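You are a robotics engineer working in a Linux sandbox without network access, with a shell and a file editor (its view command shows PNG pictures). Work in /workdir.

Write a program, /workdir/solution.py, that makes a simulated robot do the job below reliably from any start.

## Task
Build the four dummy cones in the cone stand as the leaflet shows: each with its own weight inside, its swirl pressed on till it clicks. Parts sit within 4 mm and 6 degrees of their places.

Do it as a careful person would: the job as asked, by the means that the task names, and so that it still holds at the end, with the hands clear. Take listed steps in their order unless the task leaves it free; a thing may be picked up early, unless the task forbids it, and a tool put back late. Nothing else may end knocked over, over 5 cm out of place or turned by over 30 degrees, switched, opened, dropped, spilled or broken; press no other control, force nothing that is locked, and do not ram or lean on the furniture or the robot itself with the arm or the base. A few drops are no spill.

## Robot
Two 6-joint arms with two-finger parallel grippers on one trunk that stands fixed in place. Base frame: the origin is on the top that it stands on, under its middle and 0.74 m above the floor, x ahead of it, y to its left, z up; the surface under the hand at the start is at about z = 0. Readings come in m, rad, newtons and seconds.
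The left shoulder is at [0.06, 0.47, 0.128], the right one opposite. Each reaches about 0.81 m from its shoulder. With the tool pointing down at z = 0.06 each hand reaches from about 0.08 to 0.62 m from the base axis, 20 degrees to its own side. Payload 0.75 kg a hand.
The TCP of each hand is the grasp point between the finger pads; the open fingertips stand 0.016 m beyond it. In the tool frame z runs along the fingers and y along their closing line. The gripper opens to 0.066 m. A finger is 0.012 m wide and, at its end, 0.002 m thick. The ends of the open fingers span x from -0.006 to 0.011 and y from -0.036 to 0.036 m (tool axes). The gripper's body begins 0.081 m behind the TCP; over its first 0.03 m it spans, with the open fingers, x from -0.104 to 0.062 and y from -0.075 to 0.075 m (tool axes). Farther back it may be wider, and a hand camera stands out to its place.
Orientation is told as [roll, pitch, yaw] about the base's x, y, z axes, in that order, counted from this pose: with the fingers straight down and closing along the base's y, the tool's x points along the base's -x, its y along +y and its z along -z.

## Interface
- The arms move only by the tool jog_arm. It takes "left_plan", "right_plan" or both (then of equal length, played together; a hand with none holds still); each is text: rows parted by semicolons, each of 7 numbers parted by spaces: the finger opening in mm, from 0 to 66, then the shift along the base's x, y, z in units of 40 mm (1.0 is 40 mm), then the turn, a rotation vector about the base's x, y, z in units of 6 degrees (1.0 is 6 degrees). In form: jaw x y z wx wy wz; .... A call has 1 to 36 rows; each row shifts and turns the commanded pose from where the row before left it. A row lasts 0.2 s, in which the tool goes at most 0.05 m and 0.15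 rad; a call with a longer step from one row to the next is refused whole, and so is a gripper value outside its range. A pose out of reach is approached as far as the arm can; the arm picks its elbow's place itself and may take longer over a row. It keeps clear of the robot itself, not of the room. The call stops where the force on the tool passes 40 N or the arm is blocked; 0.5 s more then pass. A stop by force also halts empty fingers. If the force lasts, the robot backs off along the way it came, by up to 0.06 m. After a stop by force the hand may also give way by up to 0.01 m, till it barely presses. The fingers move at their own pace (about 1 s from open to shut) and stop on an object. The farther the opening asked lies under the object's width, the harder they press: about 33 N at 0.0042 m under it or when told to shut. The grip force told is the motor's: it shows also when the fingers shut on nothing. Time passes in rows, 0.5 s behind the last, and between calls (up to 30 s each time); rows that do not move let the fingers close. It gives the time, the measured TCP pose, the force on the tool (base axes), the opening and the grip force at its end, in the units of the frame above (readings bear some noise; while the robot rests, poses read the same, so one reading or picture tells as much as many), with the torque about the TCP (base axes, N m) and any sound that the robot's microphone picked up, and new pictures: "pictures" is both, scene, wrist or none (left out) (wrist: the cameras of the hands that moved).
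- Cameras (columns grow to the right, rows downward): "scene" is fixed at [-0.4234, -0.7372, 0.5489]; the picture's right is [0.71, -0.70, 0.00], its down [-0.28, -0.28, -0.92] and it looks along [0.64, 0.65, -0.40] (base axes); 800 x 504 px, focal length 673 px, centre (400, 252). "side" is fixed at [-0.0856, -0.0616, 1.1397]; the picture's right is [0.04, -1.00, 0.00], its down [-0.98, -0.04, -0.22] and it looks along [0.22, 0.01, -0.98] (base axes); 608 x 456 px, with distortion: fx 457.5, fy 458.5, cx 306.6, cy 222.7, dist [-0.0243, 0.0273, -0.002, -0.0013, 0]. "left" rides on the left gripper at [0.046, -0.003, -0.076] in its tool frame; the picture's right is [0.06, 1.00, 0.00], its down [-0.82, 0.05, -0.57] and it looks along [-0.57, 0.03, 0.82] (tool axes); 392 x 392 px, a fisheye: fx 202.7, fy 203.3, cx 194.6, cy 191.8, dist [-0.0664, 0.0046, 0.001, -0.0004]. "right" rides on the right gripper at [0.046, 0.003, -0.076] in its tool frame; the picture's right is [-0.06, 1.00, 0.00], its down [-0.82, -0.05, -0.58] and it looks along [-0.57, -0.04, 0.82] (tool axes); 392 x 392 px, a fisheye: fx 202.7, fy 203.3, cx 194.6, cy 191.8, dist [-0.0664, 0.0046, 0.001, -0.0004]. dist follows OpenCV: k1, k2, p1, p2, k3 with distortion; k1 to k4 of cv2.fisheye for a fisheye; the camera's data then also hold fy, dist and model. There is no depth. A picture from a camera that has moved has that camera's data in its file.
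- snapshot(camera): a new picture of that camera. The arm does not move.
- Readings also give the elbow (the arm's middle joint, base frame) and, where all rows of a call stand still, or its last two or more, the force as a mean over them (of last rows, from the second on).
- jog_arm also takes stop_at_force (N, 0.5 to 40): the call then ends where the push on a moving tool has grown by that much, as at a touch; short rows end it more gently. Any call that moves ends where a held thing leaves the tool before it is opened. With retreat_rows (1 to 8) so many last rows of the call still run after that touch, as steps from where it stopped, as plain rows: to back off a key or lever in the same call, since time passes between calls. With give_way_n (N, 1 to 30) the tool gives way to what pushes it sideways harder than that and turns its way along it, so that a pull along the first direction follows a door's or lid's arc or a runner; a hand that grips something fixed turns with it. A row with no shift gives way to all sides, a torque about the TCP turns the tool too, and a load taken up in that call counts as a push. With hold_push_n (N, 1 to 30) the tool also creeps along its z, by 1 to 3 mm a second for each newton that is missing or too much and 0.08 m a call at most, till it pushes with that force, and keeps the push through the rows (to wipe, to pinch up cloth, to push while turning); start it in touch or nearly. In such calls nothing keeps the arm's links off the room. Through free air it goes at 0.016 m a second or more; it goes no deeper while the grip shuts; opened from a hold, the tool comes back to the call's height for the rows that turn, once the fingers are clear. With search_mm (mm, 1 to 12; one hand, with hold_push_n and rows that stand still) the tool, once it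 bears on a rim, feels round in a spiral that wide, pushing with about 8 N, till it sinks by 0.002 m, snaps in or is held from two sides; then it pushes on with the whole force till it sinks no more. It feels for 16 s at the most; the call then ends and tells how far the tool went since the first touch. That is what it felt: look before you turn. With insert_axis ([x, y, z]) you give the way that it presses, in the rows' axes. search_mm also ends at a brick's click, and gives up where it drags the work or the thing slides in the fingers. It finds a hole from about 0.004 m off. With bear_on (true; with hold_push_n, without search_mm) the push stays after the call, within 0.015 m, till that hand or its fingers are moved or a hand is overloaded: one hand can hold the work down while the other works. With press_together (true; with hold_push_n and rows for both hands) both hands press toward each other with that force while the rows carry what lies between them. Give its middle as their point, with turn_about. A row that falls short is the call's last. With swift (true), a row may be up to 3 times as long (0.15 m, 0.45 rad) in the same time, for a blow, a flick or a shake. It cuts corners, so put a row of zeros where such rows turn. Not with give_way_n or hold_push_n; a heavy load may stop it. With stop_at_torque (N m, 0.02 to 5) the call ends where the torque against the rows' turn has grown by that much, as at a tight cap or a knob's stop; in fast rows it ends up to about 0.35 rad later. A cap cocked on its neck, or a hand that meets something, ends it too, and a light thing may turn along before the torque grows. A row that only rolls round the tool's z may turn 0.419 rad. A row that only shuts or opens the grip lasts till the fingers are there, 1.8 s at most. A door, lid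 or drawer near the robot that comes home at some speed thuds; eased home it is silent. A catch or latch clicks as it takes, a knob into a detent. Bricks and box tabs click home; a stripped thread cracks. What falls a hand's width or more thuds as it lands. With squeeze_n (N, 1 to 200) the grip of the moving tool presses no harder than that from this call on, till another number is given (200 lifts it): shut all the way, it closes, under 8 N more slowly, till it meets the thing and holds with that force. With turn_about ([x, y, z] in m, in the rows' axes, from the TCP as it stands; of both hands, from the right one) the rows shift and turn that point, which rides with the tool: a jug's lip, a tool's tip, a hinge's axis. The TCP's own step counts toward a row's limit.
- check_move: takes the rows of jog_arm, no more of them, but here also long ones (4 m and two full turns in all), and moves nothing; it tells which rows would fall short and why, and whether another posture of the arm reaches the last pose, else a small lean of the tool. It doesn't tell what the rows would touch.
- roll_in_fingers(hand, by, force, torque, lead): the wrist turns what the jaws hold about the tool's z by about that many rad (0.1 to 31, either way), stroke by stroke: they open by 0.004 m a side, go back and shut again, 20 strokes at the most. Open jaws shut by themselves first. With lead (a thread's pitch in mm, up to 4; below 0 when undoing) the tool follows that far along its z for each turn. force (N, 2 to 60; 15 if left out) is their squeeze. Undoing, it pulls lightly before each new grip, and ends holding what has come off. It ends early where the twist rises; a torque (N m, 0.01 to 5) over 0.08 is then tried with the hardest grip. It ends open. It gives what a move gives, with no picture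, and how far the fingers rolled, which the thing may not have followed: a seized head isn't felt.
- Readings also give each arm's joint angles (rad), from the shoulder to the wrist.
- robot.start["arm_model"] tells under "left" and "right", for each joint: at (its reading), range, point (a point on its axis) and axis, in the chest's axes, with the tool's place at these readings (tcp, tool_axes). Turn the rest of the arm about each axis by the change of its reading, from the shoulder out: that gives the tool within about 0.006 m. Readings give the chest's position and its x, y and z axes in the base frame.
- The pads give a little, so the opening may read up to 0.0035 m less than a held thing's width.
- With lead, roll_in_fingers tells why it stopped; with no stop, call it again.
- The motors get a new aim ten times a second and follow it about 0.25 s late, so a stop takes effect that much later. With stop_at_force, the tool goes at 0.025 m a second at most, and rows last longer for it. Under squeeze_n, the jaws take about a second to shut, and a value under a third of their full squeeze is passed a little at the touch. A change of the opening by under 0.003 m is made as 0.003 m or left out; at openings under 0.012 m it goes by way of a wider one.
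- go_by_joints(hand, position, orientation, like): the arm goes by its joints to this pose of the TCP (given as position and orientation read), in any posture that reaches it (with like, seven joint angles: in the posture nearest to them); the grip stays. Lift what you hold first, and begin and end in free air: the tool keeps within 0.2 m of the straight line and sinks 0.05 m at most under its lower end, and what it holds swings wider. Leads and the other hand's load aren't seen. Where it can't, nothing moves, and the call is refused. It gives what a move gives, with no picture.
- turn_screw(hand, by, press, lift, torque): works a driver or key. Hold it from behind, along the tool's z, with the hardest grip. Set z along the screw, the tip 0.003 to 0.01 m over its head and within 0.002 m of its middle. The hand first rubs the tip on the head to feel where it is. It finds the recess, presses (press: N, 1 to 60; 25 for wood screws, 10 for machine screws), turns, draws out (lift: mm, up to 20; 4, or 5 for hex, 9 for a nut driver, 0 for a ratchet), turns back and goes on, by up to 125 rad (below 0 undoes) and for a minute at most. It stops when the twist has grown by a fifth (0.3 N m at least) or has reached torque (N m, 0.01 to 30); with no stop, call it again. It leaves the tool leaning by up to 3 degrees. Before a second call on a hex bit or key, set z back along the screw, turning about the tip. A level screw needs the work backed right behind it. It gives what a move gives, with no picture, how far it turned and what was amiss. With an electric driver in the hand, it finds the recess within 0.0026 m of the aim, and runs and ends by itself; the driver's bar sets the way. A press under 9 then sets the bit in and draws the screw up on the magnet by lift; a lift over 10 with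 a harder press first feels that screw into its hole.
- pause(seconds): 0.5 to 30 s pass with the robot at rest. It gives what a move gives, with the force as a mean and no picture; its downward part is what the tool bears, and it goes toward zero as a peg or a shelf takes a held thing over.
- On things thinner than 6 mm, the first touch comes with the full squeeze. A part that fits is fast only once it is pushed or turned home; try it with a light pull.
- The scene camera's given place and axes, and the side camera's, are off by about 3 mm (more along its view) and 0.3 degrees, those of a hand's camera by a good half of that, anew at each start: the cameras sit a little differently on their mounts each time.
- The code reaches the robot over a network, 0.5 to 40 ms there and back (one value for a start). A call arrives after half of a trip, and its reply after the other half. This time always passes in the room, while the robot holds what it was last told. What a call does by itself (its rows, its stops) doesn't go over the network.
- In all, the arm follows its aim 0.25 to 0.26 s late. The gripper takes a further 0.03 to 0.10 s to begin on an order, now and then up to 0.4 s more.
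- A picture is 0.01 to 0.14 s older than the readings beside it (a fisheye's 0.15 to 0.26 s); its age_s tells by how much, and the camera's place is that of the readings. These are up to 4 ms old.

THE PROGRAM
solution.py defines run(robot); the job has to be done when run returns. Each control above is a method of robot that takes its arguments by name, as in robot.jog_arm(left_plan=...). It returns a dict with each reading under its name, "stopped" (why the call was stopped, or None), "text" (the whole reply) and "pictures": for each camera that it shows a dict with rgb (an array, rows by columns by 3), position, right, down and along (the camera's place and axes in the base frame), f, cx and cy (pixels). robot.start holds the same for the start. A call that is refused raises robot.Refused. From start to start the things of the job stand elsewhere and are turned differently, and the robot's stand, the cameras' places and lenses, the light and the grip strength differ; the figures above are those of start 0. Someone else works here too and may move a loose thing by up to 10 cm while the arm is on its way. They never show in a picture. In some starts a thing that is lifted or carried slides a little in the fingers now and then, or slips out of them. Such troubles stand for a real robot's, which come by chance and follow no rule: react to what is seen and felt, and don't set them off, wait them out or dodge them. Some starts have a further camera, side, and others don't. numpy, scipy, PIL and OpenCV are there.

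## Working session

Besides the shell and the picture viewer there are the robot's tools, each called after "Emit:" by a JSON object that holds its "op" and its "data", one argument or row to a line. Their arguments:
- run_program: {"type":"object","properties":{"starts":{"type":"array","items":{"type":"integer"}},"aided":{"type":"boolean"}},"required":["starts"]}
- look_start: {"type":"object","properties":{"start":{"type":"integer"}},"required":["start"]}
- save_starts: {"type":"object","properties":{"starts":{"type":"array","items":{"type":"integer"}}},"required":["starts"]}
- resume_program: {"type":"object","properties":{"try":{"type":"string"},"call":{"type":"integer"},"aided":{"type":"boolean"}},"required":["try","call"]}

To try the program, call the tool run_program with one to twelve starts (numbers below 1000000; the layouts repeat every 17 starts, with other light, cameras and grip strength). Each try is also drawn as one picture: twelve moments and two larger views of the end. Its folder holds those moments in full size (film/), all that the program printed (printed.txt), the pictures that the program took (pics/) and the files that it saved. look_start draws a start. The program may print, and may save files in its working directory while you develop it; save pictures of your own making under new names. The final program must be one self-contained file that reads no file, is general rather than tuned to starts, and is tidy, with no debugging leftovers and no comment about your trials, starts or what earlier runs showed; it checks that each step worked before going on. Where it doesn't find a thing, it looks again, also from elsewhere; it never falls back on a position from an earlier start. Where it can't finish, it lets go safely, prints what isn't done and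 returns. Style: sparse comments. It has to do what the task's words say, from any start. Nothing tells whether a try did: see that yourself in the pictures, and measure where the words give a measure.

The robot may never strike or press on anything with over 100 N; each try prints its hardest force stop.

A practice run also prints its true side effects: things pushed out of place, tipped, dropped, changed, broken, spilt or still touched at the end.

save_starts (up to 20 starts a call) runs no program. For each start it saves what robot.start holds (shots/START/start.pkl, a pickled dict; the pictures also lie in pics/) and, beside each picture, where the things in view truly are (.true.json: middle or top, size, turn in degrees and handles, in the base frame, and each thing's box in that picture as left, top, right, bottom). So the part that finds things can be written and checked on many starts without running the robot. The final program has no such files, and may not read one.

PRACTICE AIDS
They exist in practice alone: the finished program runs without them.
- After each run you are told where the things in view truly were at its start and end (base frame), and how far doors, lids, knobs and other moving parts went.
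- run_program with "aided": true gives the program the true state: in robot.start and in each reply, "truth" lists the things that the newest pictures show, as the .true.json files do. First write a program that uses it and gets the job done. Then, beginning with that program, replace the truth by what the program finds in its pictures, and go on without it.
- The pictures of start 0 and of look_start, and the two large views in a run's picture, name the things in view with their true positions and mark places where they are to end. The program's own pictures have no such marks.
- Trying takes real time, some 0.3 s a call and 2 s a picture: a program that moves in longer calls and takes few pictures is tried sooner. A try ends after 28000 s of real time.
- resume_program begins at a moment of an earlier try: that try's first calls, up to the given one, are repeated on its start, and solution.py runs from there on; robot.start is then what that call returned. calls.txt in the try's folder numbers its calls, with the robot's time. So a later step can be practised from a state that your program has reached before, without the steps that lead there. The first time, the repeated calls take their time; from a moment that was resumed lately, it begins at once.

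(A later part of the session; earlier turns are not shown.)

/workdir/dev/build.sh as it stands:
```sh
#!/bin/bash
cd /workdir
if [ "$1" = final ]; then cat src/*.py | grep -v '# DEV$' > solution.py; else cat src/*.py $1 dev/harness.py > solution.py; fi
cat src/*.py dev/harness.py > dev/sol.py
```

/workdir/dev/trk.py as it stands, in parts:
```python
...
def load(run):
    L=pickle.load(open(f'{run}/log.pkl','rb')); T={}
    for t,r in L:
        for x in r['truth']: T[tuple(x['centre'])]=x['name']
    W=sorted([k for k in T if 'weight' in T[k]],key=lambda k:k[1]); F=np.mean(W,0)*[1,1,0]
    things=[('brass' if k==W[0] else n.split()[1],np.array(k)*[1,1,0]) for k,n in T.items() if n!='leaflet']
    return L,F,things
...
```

```bash
cd /workdir; cat src/c_arm.py src/d_world.py; cat dev/t1.py
```

```text
FINGERS_DOWN = np.diag([-1., 1., -1., 1.])
WIDE_OPEN = .066
# Per joint: how far it trails its aim when it moves (rad), and how stiff it is (N m / rad).
SLACK = np.array([.0025, .012, .009, .001, .005, .002])
STIFFNESS = np.array([150., 450., 450., 40., 100., 40.])
# Prior spread of an arm's errors: joint zeros, sag, base, flange, and the rest at one posture.
ARM_SPREAD = np.r_[.015, .02, .02, .035, .035, .035, .02, .02,
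                   [.002] * 3, [.003] * 3, [.001] * 3, [.004] * 3, [.0005] * 3, [.002] * 3]


class Arm:
    """One arm: its readings, its calibration and its moves, which are given as true poses."""

    def __init__(self, robot, side):
        self.robot, self.side = robot, side
        model = robot.start["arm_model"][side]
        points = np.array(model["point"] + [model["tcp"]]) + robot.start["chest position"]
        self.shoulder = points[1]
        self.upper, self.fore, self.hand = np.linalg.norm(np.diff(points[[1, 3, 5, 7]], axis=0),
                                                          axis=1)
        self.errors = np.zeros(len(ARM_SPREAD))
        self.calibrated = False
        self.mount, self.mount_match = None, -1.
        self.drag = np.zeros(6)
        self.load = np.zeros(6)
        self.jaw = WIDE_OPEN
        self.held, self.hold = None, None
        self.parked = False
        self.read(robot.start)
        self.aim = self.reading

    def read(self, reply):
        self.reply = reply
        roll, pitch, yaw = reply[self.side + "_orientation"]
        self.reading = (pose(reply[self.side + "_position"], UP * yaw) @ pose(turn=(0, pitch, 0))
                        @ pose(turn=(roll, 0, 0)) @ FINGERS_DOWN)
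        self.opening = reply[self.side + "_grip_width"]
        self.force = np.array(reply[self.side + "_wrist_force"])
        if self.held:
            self.held.pose = self.tool @ self.hold

    @property
    def tool(self):
        return self.true_pose(self.reading)

    def wrist(self, T):
        return T[..., :3, 3] - self.hand * T[..., :3, 2]

    def stretch(self, T):
        return np.linalg.norm(self.wrist(T) - self.shoulder, axis=-1)

    def bearing(self, point):
        return np.arctan2(point[..., 1] - self.shoulder[1], point[..., 0] - self.shoulder[0])

    def roll(self, T):
        """How far the closing line is turned from its place across the arm."""
        return wrapped(np.arctan2(-T[..., 0, 1], T[..., 1, 1]) - self.bearing(T[..., :3, 3]))

    def joints(self, T):
        """The six joints' axes and a point on each, for a tool pose."""
        wrist = self.wrist(T)
        out = unit(wrist - self.shoulder)
        across = unit(np.array([-out[1], out[0], 0]))
        length = min(self.stretch(T), self.upper + self.fore - .002)
        along = (self.upper ** 2 - self.fore ** 2 + length ** 2) / (2 * length)
        elbow = (self.shoulder + out * along
                 + np.cross(out, across) * np.sqrt(self.upper ** 2 - along ** 2))
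        forearm = unit(wrist - elbow)
        return (np.array([UP, across, across, forearm, unit(np.cross(forearm, T[:3, 2])), T[:3, 2]]),
                np.array([self.shoulder, self.shoulder, elbow, wrist, wrist, wrist]))

    def jacobian(self, T):
        axes, points = self.joints(T)
        return np.hstack([np.cross(axes, T[:3, 3] - points), axes]).T

    def true_pose(self, reading, errors=None, joints=None):
        errors = self.errors if errors is None else errors
        axes, points = joints or self.joints(reading)
        offsets = errors[:6].copy()
        offsets[1:3] += errors[6:8] * np.linalg.norm((points[3] - points[1:3])[:, :2], axis=1)
        T = reading @ pose(errors[14:17], errors[17:20])
        for axis, point, offset in zip(axes[::-1], points[::-1], offsets[::-1]):
            T = nudged(T, np.concatenate([(0, 0, 0), axis * offset]), point)
        return nudged(nudged(T, errors[8:14], self.shoulder), errors[20:26])

    def reading_for(self, T):
        reading = T
        for _ in range(3):
            reading = nudged(reading, twist_between(self.true_pose(reading), T))
        return reading

    def plan_text(self, twists):
        rows = [np.r_[self.jaw * 1000, t[:3] / .04, np.degrees(t[3:]) / 6] for t in twists]
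        return {self.side + "_plan": ";".join(" ".join("%.5f" % v for v in row) for row in rows)}

    def can_follow(self, path):
        poses = [self.aim] + [self.reading_for(T) for T in path]
        twists = [twist_between(A, B) for A, B in zip(poses[:-1], poses[1:])]
        try:
            return "fall short" not in self.robot.check_move(**self.plan_text(twists))["text"]
        except self.robot.Refused:
            return False

    def jog(self, twists, picture=False, **options):
        rows = []
        for twist in twists:
            count = int(max(np.linalg.norm(twist[:3]) / .049, np.linalg.norm(twist[3:]) / .147)) + 1
            rows += [twist / count] * count
        while rows:
            batch, rows = rows[:36], rows[36:]
            if picture and not rows:
                options["pictures"] = "wrist"
            self.read(self.robot.jog_arm(**self.plan_text(batch), **options))
            if self.reply["stopped"] or "out of reach" in self.reply["text"]:
                self.aim, self.drag, self.load = self.reading, np.zeros(6), np.zeros(6)
                return False
        return True

    def move(self, path, touching=False, push=0., **options):
        """Follows true poses, leading each joint by its slack and by the give under a push.

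        In free air the move also makes up for the error at its start; in touch it does not.
        """
        last = self.aim if touching else self.reading
        twists = []
        for T in path:
            aim = self.reading_for(T)
            twist, J = twist_between(last, aim), self.jacobian(aim)
            load = J[2] * -push / STIFFNESS
            turns = np.linalg.solve(J, twist) + load - self.load
            drag = np.clip(self.drag + turns / np.maximum(SLACK / 12, .0008), -1, 1)
            twists.append(twist + J @ (SLACK * (drag - self.drag) + load - self.load))
            last, self.drag, self.load = aim, drag, load
        self.aim = last
        return self.jog(twists, **options)

    def straight(self, target, step=.02, touching=False):
        start = self.true_pose(self.aim if touching else self.reading)
        twist = twist_between(start, target)
        count = int(max(np.linalg.norm(twist[:3]) / step, np.linalg.norm(twist[3:]) / .08)) + 1
        return [nudged(start, twist * (i + 1) / count) for i in range(count)]

    def go(self, target, step=.02, touching=False, **options):
        return self.move(self.straight(target, step, touching), touching, **options)

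    def settle(self, target, tolerance=.001, tip=0., tries=5):
        """Corrects the pose till the point tip metres below the tool is within tolerance."""
        for attempt in range(tries + 1):
            error = twist_between(self.tool, target)
            off = error[:3] + np.cross(error[3:], -UP * tip)
            _note('settle', attempt, off * 1e3, np.degrees(error[3:]))  # DEV
            if (np.linalg.norm(off * (1, 1, .6)) < tolerance
                    and np.linalg.norm(error[3:5]) < .015):
                return
            if attempt < tries and not self.go(target):
                raise Setback("the %s arm was stopped" % self.side)
        if np.linalg.norm(off) > .004:
            raise Setback("the %s arm does not get to its place" % self.side)

    def set_jaw(self, opening, **options):
        self.jaw = min(opening, WIDE_OPEN)
        return self.jog([np.zeros(6)] * 2, **options)

    def picture(self):
        """The hand camera's picture for the latest readings, posed as calibrated so far."""
        pictures = self.reply.get("pictures") or {}
        if self.side not in pictures:
            pictures = self.robot.snapshot(camera=self.side)["pictures"]
        self.reply = {**self.reply, "pictures": None}
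        picture = Picture(pictures[self.side])
        picture.balance()
        if not self.calibrated and self.opening > .06:
            picture.pose = inverse(self.reading) @ picture.pose
            match = picture.fit_fingers(self.opening)
            if match > self.mount_match:
                self.mount, self.mount_match = picture.pose, match
        picture.pose = self.tool @ self.mount
        picture.hide_gripper(self.tool, self.opening)
        return picture


class World:
    """What is known of the bench: the fixtures, the parts and both arms' errors."""

    def __init__(self, arms):
        size = len(ARM_SPREAD)
        self.arms = arms
        self.blocks = {arms[0]: slice(0, size), arms[1]: slice(size, 2 * size),
                       "stand": slice(2 * size, 2 * size + 3), "rack": slice(2 * size + 3, None)}
        self.state = np.zeros(2 * size + 6)
        self.covariance = np.diag(np.r_[ARM_SPREAD, ARM_SPREAD, [.1] * 6] ** 2)
        self.fixtures = {}
        self.leaflet, self.leaflet_match = None, .4
        self.parts = []
        self.pocket_votes = np.zeros((4, 4))

    def fixture(self, name, state=None):
        return flat_pose(*(self.state if state is None else state)[self.blocks[name]])

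    def hole(self, slot):
        return self.fixture("stand") @ pose((0, HOLES[slot], 0))

    def seated(self, kind, slot):
        return next((p for p in self.parts if (p.place, p.kind, p.slot) == ("stand", kind, slot)),
                    None)

    def hidden(self, eye, points, but=None):
        """Which points lie behind the stand's top or behind a part."""
        hidden = np.zeros(len(points), bool)
        for part in self.parts:
            if part is not but:
                hidden |= part.covers(eye, points - eye, .98, .0015)
        if "stand" in self.fixtures:
            share = (STAND_TOP - eye[2]) / np.minimum(points[:, 2] - eye[2], -1e-6)
            x, y, _ = carried(inverse(self.fixture("stand")), eye + share[:, None] * (points - eye)).T
            hidden |= (share < .98) & (x > -.058) & (x < .037) & (abs(y) < .168)
        return hidden

    def adjust(self, arm, picture, start, fixtures, reaches, anchors=None):
        """One iterated Kalman update from the fixtures' edges.

        Anchors are rough pixels of the stand's edges to begin from. Gives the new state, its
        covariance, and for each fixture the share and number of edges that were found.
        """
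        own, joints = self.blocks[arm], arm.joints(arm.reading)
        state, information = start.copy(), np.linalg.inv(self.covariance)
        owner = np.concatenate([[name] * len(edges) for name, edges in fixtures.items()])

        def camera(errors):
            return arm.true_pose(arm.reading, errors, joints) @ arm.mount

        picture.pose = camera(state[own])
        by_errors = np.array([twist_between(picture.pose, camera(state[own] + 1e-4 * e)) / 1e-4
                              for e in np.eye(len(ARM_SPREAD))]).T
        for reach in ([] if anchors is None else [None] * 3) + list(reaches):
            edges = np.vstack([carried_edges(self.fixture(name, state), model)
                               for name, model in fixtures.items()])
            points, (pixels, normals) = edges[:, :3], picture.trace(edges)
            visible = (picture.sample(picture.clear, pixels) > 0) & ~self.hidden(picture.eye, points)
            if reach is None:
                found, strength = pixels.copy(), .01 * (owner == "stand")
                found[owner == "stand"] = anchors
            else:
                found, strength = picture.find_edges(pixels, normals, reach)
                strength = strength * visible * min(1, (2 / reach) ** 2)
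            error, slopes = ((found - pixels) * normals).sum(1), picture.slopes(points, normals)
            J = np.zeros((len(points), len(state)))
            J[:, own] = -np.hstack([slopes, np.cross(points - picture.eye, slopes)]) @ by_errors
            for name in fixtures:
                lever = points - self.fixture(name, state)[:3, 3]
                J[:, self.blocks[name]] = (np.c_[slopes[:, :2], np.cross(lever, slopes)[:, 2]]
                                           * (owner == name)[:, None])
            step = np.zeros(len(state))
            for power in 1, 1, 2, 2:
                weight = strength / (1 + ((error - J @ step) * 2.5 / (reach or 999)) ** 2) ** power
                normal = J.T @ (J * weight[:, None]) + information
                step = np.linalg.solve(normal, J.T @ (weight * error) - information @ (state - start))
            state = state + step
            picture.pose = camera(state[own])
        good = (strength > 0) & (abs(error - J @ step) < .8)
        match = {name: (good[owner == name].sum() / max(visible[owner == name].sum(), 1),
                        good[owner == name].sum()) for name in fixtures}
        return state, np.linalg.inv(normal), match

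    def accept(self, state, covariance):
        self.state, self.covariance = state, covariance
        for arm in self.arms:
            arm.errors = state[self.blocks[arm]]

    def lock_on(self, arm, picture):
        """Searches the whole picture for the stand."""
        rough, results = picture.pose, []
        for guess, _ in picture.stand_guesses():
            picture.pose, start = rough, self.state.copy()
            if "stand" not in self.fixtures:
                start[self.blocks["stand"]] = guess
            anchors = picture.project(carried(flat_pose(*guess), STAND_EDGES[:, :3]))
            results.append(self.adjust(arm, picture, start, {**self.fixtures, "stand": STAND_EDGES},
                                       (6, 5, 4, 3, 3, 2, 2), anchors))
            if results[-1][2]["stand"][0] > .75:
                break
        state, covariance, match = max(results, key=lambda result: np.prod(result[2]["stand"]))
        _note('lock', arm.side, fmt(match))  # DEV
        if match["stand"][0] > .6 and match["stand"][1] > 80:
            self.accept(state, covariance)
            self.fixtures["stand"], arm.calibrated = STAND_EDGES, True

    def find_rack(self, arm, picture):
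        fixtures = {**self.fixtures, "rack": RACK_EDGES}
        guess, score = picture.rack_guesses()[0]
        start = self.state.copy()
        start[self.blocks["rack"]] = guess
        state, covariance, match = self.adjust(arm, picture, start, fixtures, (4, 3, 2, 2))
        _note('rack', round(score, 2), fmt(match))  # DEV
        if score > .4 and match["rack"][0] > .5 and match["rack"][1] > 22:
            self.accept(state, covariance)
            self.fixtures = fixtures

    def name_weights(self, picture):
        """Tells the weights in the rack apart by their colours."""
        posts = [Part("steel", self.fixture("rack") @ pose((0, y, RACK_FLOOR))) for y in POCKETS]
        masks = [picture.coloured(name) for name in WEIGHTS]
        for votes, post in zip(self.pocket_votes, posts):
            rows, columns, rays = picture.around(post.middle, .06)
            own = post.covers(picture.eye, rays, grow=-.003) & (picture.clear[rows, columns] > 0)
            for other in posts:
                if other is not post:
                    own &= ~other.covers(picture.eye, rays)
            if own.sum() > 8:
                votes += [mask[rows, columns][own].mean() for mask in masks]
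        pockets, names = linear_sum_assignment(-self.pocket_votes)
        _note('votes', (self.pocket_votes * 10).ravel())  # DEV
        if self.pocket_votes[pockets, names].min() > .4:
            self.parts += [Part(WEIGHTS[n], posts[p].pose, "rack") for p, n in zip(pockets, names)]
            self.pocket_votes = None

    def locate_camera(self, arm, picture):
        """Improves the arm's calibration from the fixtures that a hand picture shows."""
        local = np.arange(len(self.state))[self.blocks[arm]][-6:]
        self.state[local] = self.covariance[local] = self.covariance[:, local] = 0
        self.covariance[local, local] = ARM_SPREAD[-6:] ** 2
        if arm.calibrated:
            unsure = np.sqrt(np.diag(self.covariance)[self.blocks[arm]][3:6]).max() > .008
            state, covariance, match = self.adjust(arm, picture, self.state, self.fixtures,
                                                   (8, 6, 4, 3, 2, 2) if unsure else (3, 2, 2))
            _note('track', arm.side, unsure, fmt(match), state[local] * 1e3)  # DEV
            if match["stand"][0] > .55 and match["stand"][1] > 25:
                self.accept(state, covariance)
        else:
            self.lock_on(arm, picture)
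        self.accept(self.state, self.covariance)
        picture.pose = arm.tool @ arm.mount
        if arm.calibrated and "rack" not in self.fixtures:
            self.find_rack(arm, picture)
            picture.pose = arm.tool @ arm.mount
        if arm.calibrated and "rack" in self.fixtures and self.pocket_votes is not None:
            self.name_weights(picture)

    def find_leaflet(self, picture):
        guess, match = picture.leaflet_guess()
        _note('leaflet', guess * [1e3, 1e3, 57.3], round(match, 2))  # DEV
        if match > self.leaflet_match:
            self.leaflet, self.leaflet_match = flat_pose(*guess), match

    def leaflet_distance(self, points):
        if self.leaflet is None:
            return np.ones(points.shape[:-1])
        local = carried(inverse(self.leaflet), points)
        face = unit(LEAFLET_SLOPE[::-1] * (-1, 1, 1))
        return np.maximum(local @ face, box_distance(local, (0, -LEAFLET_HALF, -1),
                                                     (.195, LEAFLET_HALF, LEAFLET_SLOPE[2])))

    def fixture_distance(self, points):
        """Distance to all that is not a part: stand, rack, leaflet, camera mast and arm bases."""
        mast = unit(np.array([-.4, 0, 1]))
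        distances = [self.leaflet_distance(points) - .006,
                     np.linalg.norm(points - (points @ mast)[..., None] * mast, axis=-1) - .04]
        posts = [((0, 0), .052, .1)] + [(arm.shoulder[:2], radius, top) for arm in self.arms
                                        for radius, top in ((.068, .16), (.105, .012))]
        for centre, radius, top in posts:
            radial = np.linalg.norm(points[..., :2] - centre, axis=-1) - radius
            distances.append(np.maximum(radial, points[..., 2] - top))
        boxes = {"stand": [((-.056, -.167, -1), (.035, .167, STAND_TOP)),
                           ((-.056, -.187, -1), (.035, .187, .005))],
                 "rack": [((-.019, -.109, -1), (.019, .109, RACK_TOP)),
                          ((-.012, -.13, -1), (.012, .13, .005))]}
        for name in self.fixtures:
            local = carried(inverse(self.fixture(name)), points)
            distances += [box_distance(local, low, high) for low, high in boxes[name]]
        return np.min(distances, 0)

    def distance(self, points, but=()):
        return np.min([self.fixture_distance(points)]
                      + [part.distance(points) for part in self.parts if part not in but], 0)

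    def votes(self, picture, part, mask, radius=.075):
        """Rays near the part: +1 where they show its colour, 0 where blocked, else -1."""
        rows, columns, rays = picture.around(part.middle, radius)
        points = picture.eye + rays * np.linalg.norm(part.middle - picture.eye)
        blocked = picture.clear[rows, columns] == 0
        others = [p for p in self.parts if p is not part and (p.name != part.name or p.place != "bench")]
        behind = blocked.copy()
        for other in others:
            behind |= other.covers(picture.eye, points - picture.eye, 1.1, .001)
        votes = np.where(mask[rows, columns] & ~blocked, 1., np.where(behind, 0., -1.))
        return rows, columns, rays, votes

    def colour_mask(self, picture, name):
        mask = picture.coloured(name)
        if name == "cone":
            mask |= (picture.light < -1.1) & (picture.chroma > .12) & (abs(picture.hue - 35) < 45)
        mask = (mask & (picture.clear > 0)).astype(np.uint8)
        mask = cv2.morphologyEx(mask, cv2.MORPH_OPEN, np.ones((3, 3)))
        contours, _ = cv2.findContours(mask, cv2.RETR_EXTERNAL, cv2.CHAIN_APPROX_SIMPLE)
        return cv2.drawContours(mask, contours, -1, 1, -1) > 0

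    def detect(self, picture, name):
        """Parts of that name which the picture shows loose on the bench."""
        mask = self.colour_mask(picture, name)
        rays = picture.rays_at(rows, columns)
        for part in self.parts:
            if part.place != "bench":
                known = part.covers(picture.eye, rays, grow=.003 if picture.fisheye else .008)
                mask[rows[known], columns[known]] = False
        unexplained, found = mask.astype(np.uint8), []
        for _ in range(12):
            depth = cv2.distanceTransform(unexplained, cv2.DIST_L2, 3)
            row, column = np.unravel_index(depth.argmax(), depth.shape)
            if depth[row, column] < 4:
                break
            cv2.circle(unexplained, (int(column), int(row)), int(2 * depth[row, column]), 0, -1)
            part = Part(name, np.eye(4))
            widest = .06 if name == "cone" else .025
            spot = picture.at_height(picture.rays_at(row, column), widest)
            scale = np.linalg.norm(spot - picture.eye) / picture.focal[0]
            if ((spot[:2] < BENCH[0]).any() or (spot[:2] > BENCH[1]).any()
                    or depth[row, column] * scale < .4 * part.radius
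                    or self.leaflet_distance(spot) < -.01):
                continue
            part.pose = pose(spot * (1, 1, 0))
            rows, columns, rays, votes = self.votes(picture, part, mask)
            picture.climb(part, rays, votes, .002 * np.eye(6)[:2])
            inside = votes[part.covers(picture.eye, rays)]
            fill, shown = (inside > 0).sum() / max((inside != 0).sum(), 1), (inside > 0).sum() / max(len(inside), 1)
            if fill < .65 or shown < .45:
                continue
            own = part.covers(picture.eye, rays, grow=.004)
            hull = cv2.convexHull(np.c_[columns[own], rows[own]].astype(np.int32))
            cv2.fillConvexPoly(unexplained, hull, 0)
            mask = cv2.fillConvexPoly(mask.astype(np.uint8), hull, 0) > 0
            share, _ = picture.fit(part, np.diag([.01, .01, .001, .004, .004, .001]),
                                   lambda points: np.zeros(len(points), bool))
            part.doubt = scale * (3 if picture.fisheye else 8) / (shown * max(share, .1))
            part.seen_in, part.quality = picture, (fill, shown, share)
            found.append(part)
        return found

    def missing(self, picture, part):
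        """Whether the picture plainly shows bare bench where the part should be."""
        rows, columns, rays, votes = self.votes(picture, part, picture.coloured(part.name))
        inside = part.covers(picture.eye, rays)
        bare = picture.coloured("steel")[rows, columns] & (votes < 0)
        points = picture.eye + rays * np.linalg.norm(part.middle - picture.eye)
        bare &= ~self.hidden(picture.eye, points, part)
        return inside.sum() > 30 and bare[inside].mean() > .7

    def update_parts(self, picture):
        """Brings the list of loose cones and swirls up to date with a picture."""
        for name in ("cone",) + SWIRLS:
            for new in self.detect(picture, name):
                same = [p for p in self.parts if p.name == name and p.seen_in is not picture]
                loose = [p for p in same if p.place == "bench"]
                old = min(loose, key=lambda p: np.linalg.norm(p.middle - new.middle), default=None)
                gap = np.linalg.norm(old.middle - new.middle) if old else np.inf
                if old and (gap < .04 or name != "cone"):
                    if new.doubt < 1.5 * old.doubt or gap > 2 * (new.doubt + old.doubt):
                        old.pose, old.doubt, old.quality = new.pose, new.doubt, new.quality
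                    old.seen_in = picture
                elif name == "cone" or not any(p.name == name for p in self.parts):
                    self.parts.append(new)
        self.parts = [p for p in self.parts if p.place != "bench" or p.kind == "weight"
                      or p.seen_in is picture or not self.missing(picture, p)]
import sol,pickle,time,sys; from sol import *; from trk import load
np.set_printoptions(suppress=True,linewidth=220,precision=1)
class Rb: pass
for s in (4,5,6,14,15,16):
    L,F,things=load(f'/workdir/runs/005_start{s}'); rb=Rb(); rb.start=L[0][1]
    sol._note=lambda *a: print('   ',*a) if a[0]!='track' or a[3]['stand'][0]<.62 else None
    arms=[Arm(rb,'left'),Arm(rb,'right')]; W=World(arms)
    lf=[t for t in L[0][1]['truth']+L[4][1]['truth'] if t['name']=='leaflet'][0]; a=np.radians(lf['yaw']+90)
    print(s,'leaflet',(np.array(lf['centre'][:2])-.0965*np.array([np.cos(a),np.sin(a)]))*1e3,lf['yaw']+90)
    for a in arms: a.picture()
    t0=time.time()
    for i in (3,4):
        p=Picture(list(L[i][1]['pictures'].values())[0]); p.balance(); W.find_leaflet(p); W.update_parts(p)
    for a,idx in zip(arms,(range(5,11),range(28,34))):
        for i in idx:
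            a.read(L[i][1]); p=a.picture(); W.locate_camera(a,p)
            if a.calibrated: W.update_parts(p)
    S=W.fixture('stand'); G=pose(F+[.1345,0,0])@inverse(S)
    print('  t',round(time.time()-t0,1),[round(a.mount_match,2) for a in arms],'stand',twist_between(pose(F+[.1345,0,0]),S)*1e3,[p.name for p in W.parts if p.place=='rack'])
    print('  ',*[(p.name+str(min([((G@p.pose)[:3,3]-o)*1e3 for k,o in things],key=np.linalg.norm))) for p in W.parts])
```

```bash
cd /workdir; cat > src/f_job.py <<'EOF'


def run(robot):
    pass
EOF
bash dev/build.sh; cd dev; time OMP_NUM_THREADS=1 python3 t1.py 2>&1 | cut -c1-330; sed -n 1,40p trk.py | grep -n "def load" -A14; grep -n "def load" -A16 trk.py; cat montage.py show.py cam.py
```

```text
4 leaflet [494.6  67.6] 2.0
    leaflet [304. 128.  -2.] 0.77
    leaflet [500.  72.   0.] 1.0
    lock left {'stand': (0.82, 155)}
    rack 0.38 {'stand': (0.83, 156), 'rack': (0.0, 0)}
    rack 0.46 {'stand': (0.85, 181), 'rack': (0.0, 0)}
    rack 0.52 {'stand': (0.89, 199), 'rack': (0.86, 6)}
    rack 0.49 {'stand': (0.87, 144), 'rack': (0.2, 10)}
    rack 0.37 {'stand': (0.78, 38), 'rack': (0.4, 20)}
    rack 0.45 {'stand': (0.87, 47), 'rack': (0.72, 36)}
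    votes [0.  9.4 0.  0.6 0.  0.  0.  9.6 8.  0.  0.  2.  0.  0.  0.  0. ]
    lock right {'stand': (0.16, 35), 'rack': (0.0, 0)}
    lock right {'stand': (0.79, 141), 'rack': (0.0, 0)}
    votes [0.  9.4 0.  0.6 0.  0.  0.  9.6 8.  0.  0.  2.  0.  0.  0.  0. ]
    votes [ 0.   9.4  0.   0.6  0.   0.   0.  19.6 17.2  0.   0.   2.8  0.   0.   8.2  0.4]
  t 4.0 [np.float64(1.0), np.float64(0.93)] stand [0.3 0.7 0.  0.  0.  3.3] ['blue', 'steel', 'black', 'brass']
   cone[ 1.   1.5 -0.1] cone[-0.3  1.1  0.5] cone[-0.   0.7  0.1] cream[0.5 0.5 0.3] pink[-0.3  0.3 -0.1] brown[ 0.1  0.  -0.4] cone[0.8 2.7 0.4] green[ 1.1 -0.1 -0.2] blue[-0.8 -0.3  4. ] steel[-0.9 -0.3  4. ] black[-1.  -0.3  4. ] brass[-1.1 -0.3  4. ]
5 leaflet [485.6  31.4] -2.0
    leaflet [-132.  196.    0.] 0.74
    leaflet [492.  24.  -2.] 1.0
    lock left {'stand': (0.94, 204)}
    rack 0.53 {'stand': (0.95, 206), 'rack': (1.0, 1)}
    rack 0.62 {'stand': (0.86, 172), 'rack': (0.85, 40)}
    votes [ 0.   9.2  0.   0.3  0.   0.   0.  10.   9.   0.   0.   1.   0.   0.   7.9  0.4]
    lock right {'stand': (0.87, 103), 'rack': (0.97, 37)}
  t 2.5 [np.float64(1.0), np.float64(0.99)] stand [ 1.2  1.   0.   0.   0.  -1.3] ['blue', 'steel', 'black', 'brass']
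   cone[-0.4 -0.6 -0.8] cone[ 1.4  2.  -0.5] cone[ 3.6  7.6 -1.7] pink[1.2 0.5 0.1] cone[ 3.5 -3.3  0.3] cream[ 0.5 -0.1  0.1] green[0.2 0.2 0.7] brown[ 1.1 -1.1 -0.8] blue[ 0.4 -2.1  4. ] steel[ 0.1 -2.1  4. ] black[-0.2 -2.1  4. ] brass[-0.5 -2.1  4. ]
6 leaflet [465.5  75.7] -1.0
    leaflet [236. 448. -24.] 0.71
    leaflet [460.  80.   0.] 0.99
    lock left {'stand': (0.97, 128)}
    rack 0.57 {'stand': (0.97, 127), 'rack': (0.84, 42)}
    votes [0.  8.7 0.  1.3 0.  0.5 0.  8.4 7.1 0.  0.  2.9 0.  0.  0.  0. ]
    votes [ 0.  18.   0.   1.7  0.   0.5  0.  18.4  7.1  0.   0.   2.9  0.   0.   5.   0. ]
    lock right {'stand': (0.9, 197), 'rack': (0.76, 32)}
  t 2.6 [np.float64(0.99), np.float64(0.97)] stand [ 2.3 -0.6  0.   0.   0.  -9.9] ['blue', 'steel', 'black', 'brass']
   cone[ 5.7  6.9 -0.6] cone[ 7.6 11.5  0.1] cream[0.  0.4 0.2] pink[ 0.3 -0.2  0.3] green[-0.   0.6 -0.3] brown[-0.1 -0.6 -0.3] cone[ 1.9  5.3 -0.1] cone[-0.6 -0.3 -0.9] blue[8.1 7.8 4. ] steel[8.7 7.8 4. ] black[9.4 7.8 4. ] brass[10.   7.8  4. ]
14 leaflet [558.6 -78.6] -2.0
    leaflet [ -80. -256.  -14.] 0.81
    leaflet [564. -80.  -4.] 1.0
    lock left {'stand': (0.97, 58)}
    lock left {'stand': (0.92, 207)}
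    rack 0.48 {'stand': (0.92, 207), 'rack': (0.88, 7)}
    rack 0.56 {'stand': (0.88, 196), 'rack': (0.0, 0)}
    rack 0.52 {'stand': (0.92, 182), 'rack': (0.81, 13)}
    rack 0.49 {'stand': (0.94, 168), 'rack': (0.3, 14)}
    rack 0.6 {'stand': (0.92, 195), 'rack': (0.9, 45)}
    votes [ 0.   9.8  0.   0.   0.   0.   0.  10.   9.1  0.   0.   0.9  0.   0.   7.1  0.4]
    lock right {'stand': (0.27, 38), 'rack': (0.0, 0)}
    lock right {'stand': (0.28, 55), 'rack': (0.0, 0)}
    lock right {'stand': (0.82, 134), 'rack': (1.0, 29)}
  t 4.0 [np.float64(0.99), np.float64(1.0)] stand [ 1.6  2.3  0.   0.   0.  11.4] ['blue', 'steel', 'black', 'brass']
   cone[-4.1 -3.6 -0.7] cone[-3.8 -6.7  0.1] cone[-8.3 -0.3 -1.1] cone[ 0.2  0.3 -0.1] green[0.6 0.2 0.6] brown[-5.3 -0.8  0.3] cream[-5.7 -0.7  0.2] pink[1.3 1.6 0.4] blue[-9.  -2.8  4. ] steel[-10.5  -2.8   4. ] black[-12.   -2.8   4. ] brass[-13.5  -2.8   4. ]
15 leaflet [411.7  40.9] 9.0
    leaflet [444.  36.   6.] 0.77
    leaflet [420.  48.   8.] 1.0
    lock left {'stand': (0.88, 159)}
    rack 0.45 {'stand': (0.87, 157), 'rack': (0.82, 31)}
    votes [ 0.   0.   0.   0.   0.   0.   0.  10.   9.7  0.   0.   0.3  0.   0.   8.   0.7]
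    votes [ 0.1  6.8  0.   0.1  0.1  0.   0.  19.9 17.8  0.   0.   2.2  0.   0.   8.   0.7]
    lock right {'stand': (0.19, 43), 'rack': (0.0, 0)}
    lock right {'stand': (0.73, 157), 'rack': (0.96, 22)}
  t 2.8 [np.float64(0.99), np.float64(1.0)] stand [ 5.9 -1.3  0.   0.   0.  -5.5] ['blue', 'steel', 'black', 'brass']
   cone[ 3.7 -0.5 -0.3] cone[ 0.6 -2.5  0.4] cone[2.8 1.4 0.1] cone[ 5.2  1.3 -0.3] pink[-2.6 -2.5  0. ] green[ 1.9 -0.1  0. ] cream[-0.1 -0.2  0.3] brown[11.1  2.6 -0.2] blue[8.  1.6 4. ] steel[8.7 1.6 4. ] black[9.4 1.6 4. ] brass[10.1  1.6  4. ]
16 leaflet [453.6  12.6] 2.0
    leaflet [ 124. -188.   20.] 0.71
    leaflet [460.  12.   2.] 1.0
    lock left {'stand': (0.89, 200)}
    rack 0.53 {'stand': (0.9, 202), 'rack': (0.8, 16)}
    rack 0.42 {'stand': (0.89, 135), 'rack': (0.53, 24)}
    votes [ 0.  0.  0. 10.  0.  0.  0. 10.  0.  0.  0. 10.  0.  0.  0.  0.]
    votes [ 0.  0.  0. 10.  0.  0.  0. 10.  0.  0.  0. 10.  0.  0.  0.  0.]
    votes [ 0.  0.  0. 20.  0.  0.  0. 20.  0.  0.  0. 10.  0.  0.  0.  0.]
    votes [ 0.  0.  0. 30.  0.  0.  0. 30.  0.  0.  0. 20.  0.  0.  0.  0.]
    votes [ 0.   0.   0.  40.   0.   0.   0.  40.   0.   0.   0.  20.   0.   0.   0.   9.6]
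    lock right {'stand': (0.2, 39), 'rack': (0.35, 8)}
    lock right {'stand': (0.33, 75), 'rack': (0.22, 11)}
    lock right {'stand': (0.23, 51), 'rack': (0.19, 8)}
    lock right {'stand': (0.26, 58), 'rack': (0.1, 3)}
    lock right {'stand': (0.83, 135), 'rack': (0.1, 5)}
    votes [ 0.   0.   0.  50.   1.1  0.   0.  48.9  1.1  0.   0.  28.9  0.1  0.   0.  19.5]
    votes [ 0.   0.   0.  50.   1.1  0.   0.  48.9  1.1  0.   0.  28.9  1.2  0.   0.  28.4]
  t 3.2 [np.float64(1.0), np.float64(0.96)] stand [ 1.3  0.6  0.   0.   0.  -4.2] []
   cone[-0.9 -1.6 -0.1] cone[ 1.8 -0.6 -0.9] cone[-0.9 -3.7 -0.8] cream[1.  0.  0.3] pink[ 0.6 -0.8  0.1] cone[-2.  -5.3  0.2] green[-7.4 -7.2 -0.1] brown[ 0.4 -0.1 -0.2]
104:def load(run):
105-    L=pickle.load(open(f'{run}/log.pkl','rb')); T={}
106-    for t,r in L:
107-        for x in r['truth']: T[tuple(x['centre'])]=x['name']
108-    W=sorted([k for k in T if 'weight' in T[k]],key=lambda k:k[1]); F=np.mean(W,0)*[1,1,0]
109-    things=[('brass' if k==W[0] else n.split()[1],np.array(k)*[1,1,0]) for k,n in T.items() if n!='leaflet']
110-    return L,F,things
111-def fmask(ims):
112-    m=(np.percentile([i.mean(2) for i in ims],75,axis=0)>85).astype(np.uint8); m[300:]=0
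113-    return cv2.erode(m,np.ones((5,5))).astype(np.float32)
114-def draw(rgb,res,k=1.27):
115-    im=cv2.resize(rgb[:300,:,::-1],None,fx=k,fy=k,interpolation=cv2.INTER_CUBIC)
116-    for u,w,v in zip(res['u'],res['w'],res['vis']):
117-        if v: cv2.circle(im,tuple(int(x*16) for x in (u+.5)*k-.5),14,(0,255,0) if w>.2 else (0,0,255),-1,cv2.LINE_AA,4)
118-    return im
import cv2, numpy as np, sys
def montage(ims, cols):
    h=max(i.shape[0] for i in ims); w=max(i.shape[1] for i in ims)
    rows=(len(ims)+cols-1)//cols
    M=np.zeros((rows*h,cols*w,3),np.uint8)
    for k,i in enumerate(ims):
        M[k//cols*h:k//cols*h+i.shape[0],k%cols*w:k%cols*w+i.shape[1]]=i
    return M
import sys,pickle; sys.path.insert(0,'/workdir/dev')
from montage import *
def show(run,idx=None,cols=4,scale=1.0,out='/workdir/v/a.png'):
    L=pickle.load(open(f'{run}/log.pkl','rb'))
    ims=[]
    for i,(t,r) in enumerate(L):
        if idx is not None and i not in idx: continue
        for c,p in (r.get('pictures') or {}).items():
            if c in('left','right'):
                im=cv2.resize(p['rgb'][...,::-1],None,fx=scale,fy=scale,interpolation=cv2.INTER_CUBIC)
                cv2.putText(im,f'{i} {t[1]}',(5,15),0,0.5,(0,255,255),1); ims.append(im)
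    cv2.imwrite(out,montage(ims,cols))
if __name__=='__main__':
    show(sys.argv[1],eval(sys.argv[2]),int(sys.argv[3]),float(sys.argv[4]))
import numpy as np, cv2, pickle, json, glob
class Cam:
    def __init__(s,p):
        s.rgb=p['rgb']; s.p=np.array(p['position'],float)
        R=np.array([p['right'],p['down'],p['along']],float).T
        U,_,V=np.linalg.svd(R); s.R=U@V
        s.f=np.array([p['f'],p.get('fy',p['f'])]); s.c=np.array([p['cx'],p['cy']])
        s.model=p.get('model'); s.k=np.array(p.get('dist',[0]*5),float)
    def proj_c(s,X):
        if s.model=='fisheye':
            r=np.hypot(X[...,0],X[...,1])+1e-12; t=np.arctan2(r,X[...,2]); t2=t*t; k=s.k
            d=t*(1+t2*(k[0]+t2*(k[1]+t2*(k[2]+t2*k[3]))))
            return X[...,:2]*(d/r)[...,None]*s.f+s.c
        x=X[...,0]/X[...,2]; y=X[...,1]/X[...,2]; k1,k2,p1,p2,k3=s.k; r2=x*x+y*y
        g=1+r2*(k1+r2*(k2+r2*k3))
        return np.stack([x*g+2*p1*x*y+p2*(r2+2*x*x),y*g+p1*(r2+2*y*y)+2*p2*x*y],-1)*s.f+s.c
    def proj(s,X): return s.proj_c((np.asarray(X,float)-s.p)@s.R)
    def sample(s,X,interp=cv2.INTER_CUBIC):
        u=s.proj(X).astype(np.float32)
        return cv2.remap(s.rgb,u[...,0],u[...,1],interp)
def start(s): return pickle.load(open(f'/workdir/shots/{s}/start.pkl','rb'))
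def truth(s):
    T={}
    for f in glob.glob(f'/workdir/shots/{s}/pics/*.true.json'):
        for t in json.load(open(f))['things']: T[(t['name'],tuple(t['centre']))]=t
    return list(T.values())
real	0m19.973s
user	0m19.590s
sys	0m0.391s
```

```bash
cd /workdir; cat dev/e1.py | cut -c1-220; python3 - <<'EOF'
import pickle
L=pickle.load(open('runs/005_start4/log.pkl','rb'))
print(L[5][1]['text'][:1500]); print(L[5][1].keys()); print(L[5][1]['truth'][:3])
for i in list(range(5,11))+list(range(28,34)):
    s='left' if i<20 else 'right'
    print(i,L[i][1][s+'_position'],L[i][1][s+'_orientation'])
EOF
```

```text
import numpy as np
def run(robot):
    h='right'; c=np.array(robot.start[h+'_position'])
    def go(p,jaw=66,n=None,still=0,**kw):
        nonlocal c
        d=np.array(p)-c; c=np.array(p,float); n=n or int(max(1,np.ceil(np.linalg.norm(d)/.02)))
        row=' '.join('%.5f'%v for v in [jaw,*(d/n/0.04),0,0,0])
        return robot.jog_arm(right_plan=';'.join([row]*n+['%d 0 0 0 0 0 0'%jaw]*still),**kw)
    rng=np.random.default_rng(0)
    for base in ([.25,-.45,.16],[.45,-.45,.16],[.57,-.45,.15]):
        go(base)
        for i in range(10):
            go(base+rng.uniform(-.02,.02,3))
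            if i<3: go(c)
            go(c+rng.uniform(-.003,.003,3))
    for base in ([.42,-.52,.03],[.58,-.47,.03]):
        go(np.array(base)+[0,0,.12],0); go(base,0)
        for i in range(9): go(c-[0,0,.004],0)
        go(base,0)
        go(c-[0,0,.04],0,stop_at_force=12)
        go(c,0);go(c+[0,0,.02],0); go(c-[0,0,.005],0); r=go(c+[0,0,.05],0); c=np.array(r[h+'_position'])
    r=robot.check_move(right_plan='66 -13 12 0 0 0 0;66 0 10 0 0 0 0'); print(r)
    r=robot.check_move(right_plan='66 -1 0 0 0 0 0'); print(r)
    r=robot.check_move(right_plan='66 -9 0 0 0 0 0;66 -1 0 0 0 0 0;66 -1 0 0 0 0 0;66 -1 0 0 0 0 0'); print(r['text'])
time: 9.3
left_position: [0.3356, 0.01, 0.2204]
left_orientation: [0.005, -0.224, -0.634]
left_wrist_force: [-4.3, 8.7, -3.4]
left_mean force: [-4.15, 7.91, -3.75]
left_ft_torque: [-0.16, -0.04, 0.0]
left_grip_width: 0.0659
left_finger_force: 0.0
left_joint angles: [1.068, 0.524, 0.0, 0.857, -0.098, 1.56, 0.426]
left_elbow: [0.157, 0.294, 0.358]
right_position: [0.3004, -0.452, 0.2862]
right_orientation: [0.016, 0.01, -0.003]
right_wrist_force: [2.4, 0.3, -0.6]
right_mean force: [2.2, 0.4, -0.04]
right_ft_torque: [-0.05, -0.11, -0.01]
right_grip_width: 0.0659
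right_finger_force: 0.0
right_joint angles: [0.061, -0.365, 0.0, 1.747, 0.016, 1.77, 0.066]
right_elbow: [0.0091, -0.473, 0.4301]
left joints allow a turn about the tool's z of: [3.491, -2.618]
chest position: [0.0002, 0.0001, 0.1279]
chest axes: [[1.0, 0.0, 0.0], [0.0, 1.0, 0.0], [0.0, 0.0, 1.0]]
dict_keys(['stopped', 'text', 'time', 'left_position', 'left_orientation', 'left_wrist_force', 'left_mean force', 'left_ft_torque', 'left_grip_width', 'left_finger_force', 'left_joint angles', 'left_elbow', 'right_position', 'right_orientation', 'right_wrist_force', 'right_mean force', 'right_ft_torque', 'right_grip_width', 'right_finger_force', 'right_joint angles', 'right_elbow', "left joints allow a turn about the tool's z of", 'chest position', 'chest axes', 'truth', 'pictures'])
[{'name': 'dummy cone', 'centre': [0.342, 0.272, 0.038], 'size': [0.055, 0.055, 0.076], 'yaw': -141.0, 'tilt': 0, 'foot_top_z': [0.0, 0.076]}, {'name': 'ballast weight', 'centre': [0.205, 0.02, 0.044], 'size': [0.018, 0.018, 0.08], 'yaw': -90.0, 'tilt': 0, 'foot_top_z': [0.004, 0.084]}, {'name': 'dummy cone', 'centre': [0.25, 0.397, 0.038], 'size': [0.055, 0.055, 0.076], 'yaw': 72.0, 'tilt': 0, 'foot_top_z': [0.0, 0.076]}]
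5 [0.3356, 0.01, 0.2204] [0.005, -0.224, -0.634]
6 [0.2637, 0.0644, 0.1465] [0.002, 0.068, -0.927]
7 [0.1931, 0.2874, 0.1661] [-0.01, 0.063, -0.9]
8 [0.2807, 0.1656, 0.1251] [0.011, -0.347, -0.26]
9 [0.2365, 0.2928, 0.1332] [0.005, -0.031, 0.032]
10 [0.2219, 0.2715, 0.1445] [-0.01, 0.002, -0.241]
28 [0.3332, -0.1643, 0.1546] [-0.01, 0.011, -0.272]
29 [0.3705, -0.0841, 0.1403] [0.007, -0.04, 0.438]
30 [0.2909, -0.0879, 0.14] [0.003, -0.241, 0.973]
31 [0.1919, -0.1647, 0.1724] [-0.004, -0.065, 0.873]
32 [0.2283, -0.1233, 0.2137] [0.007, -0.19, 1.204]
33 [0.2874, -0.0357, 0.2103] [-0.012, 0.009, 0.356]
```

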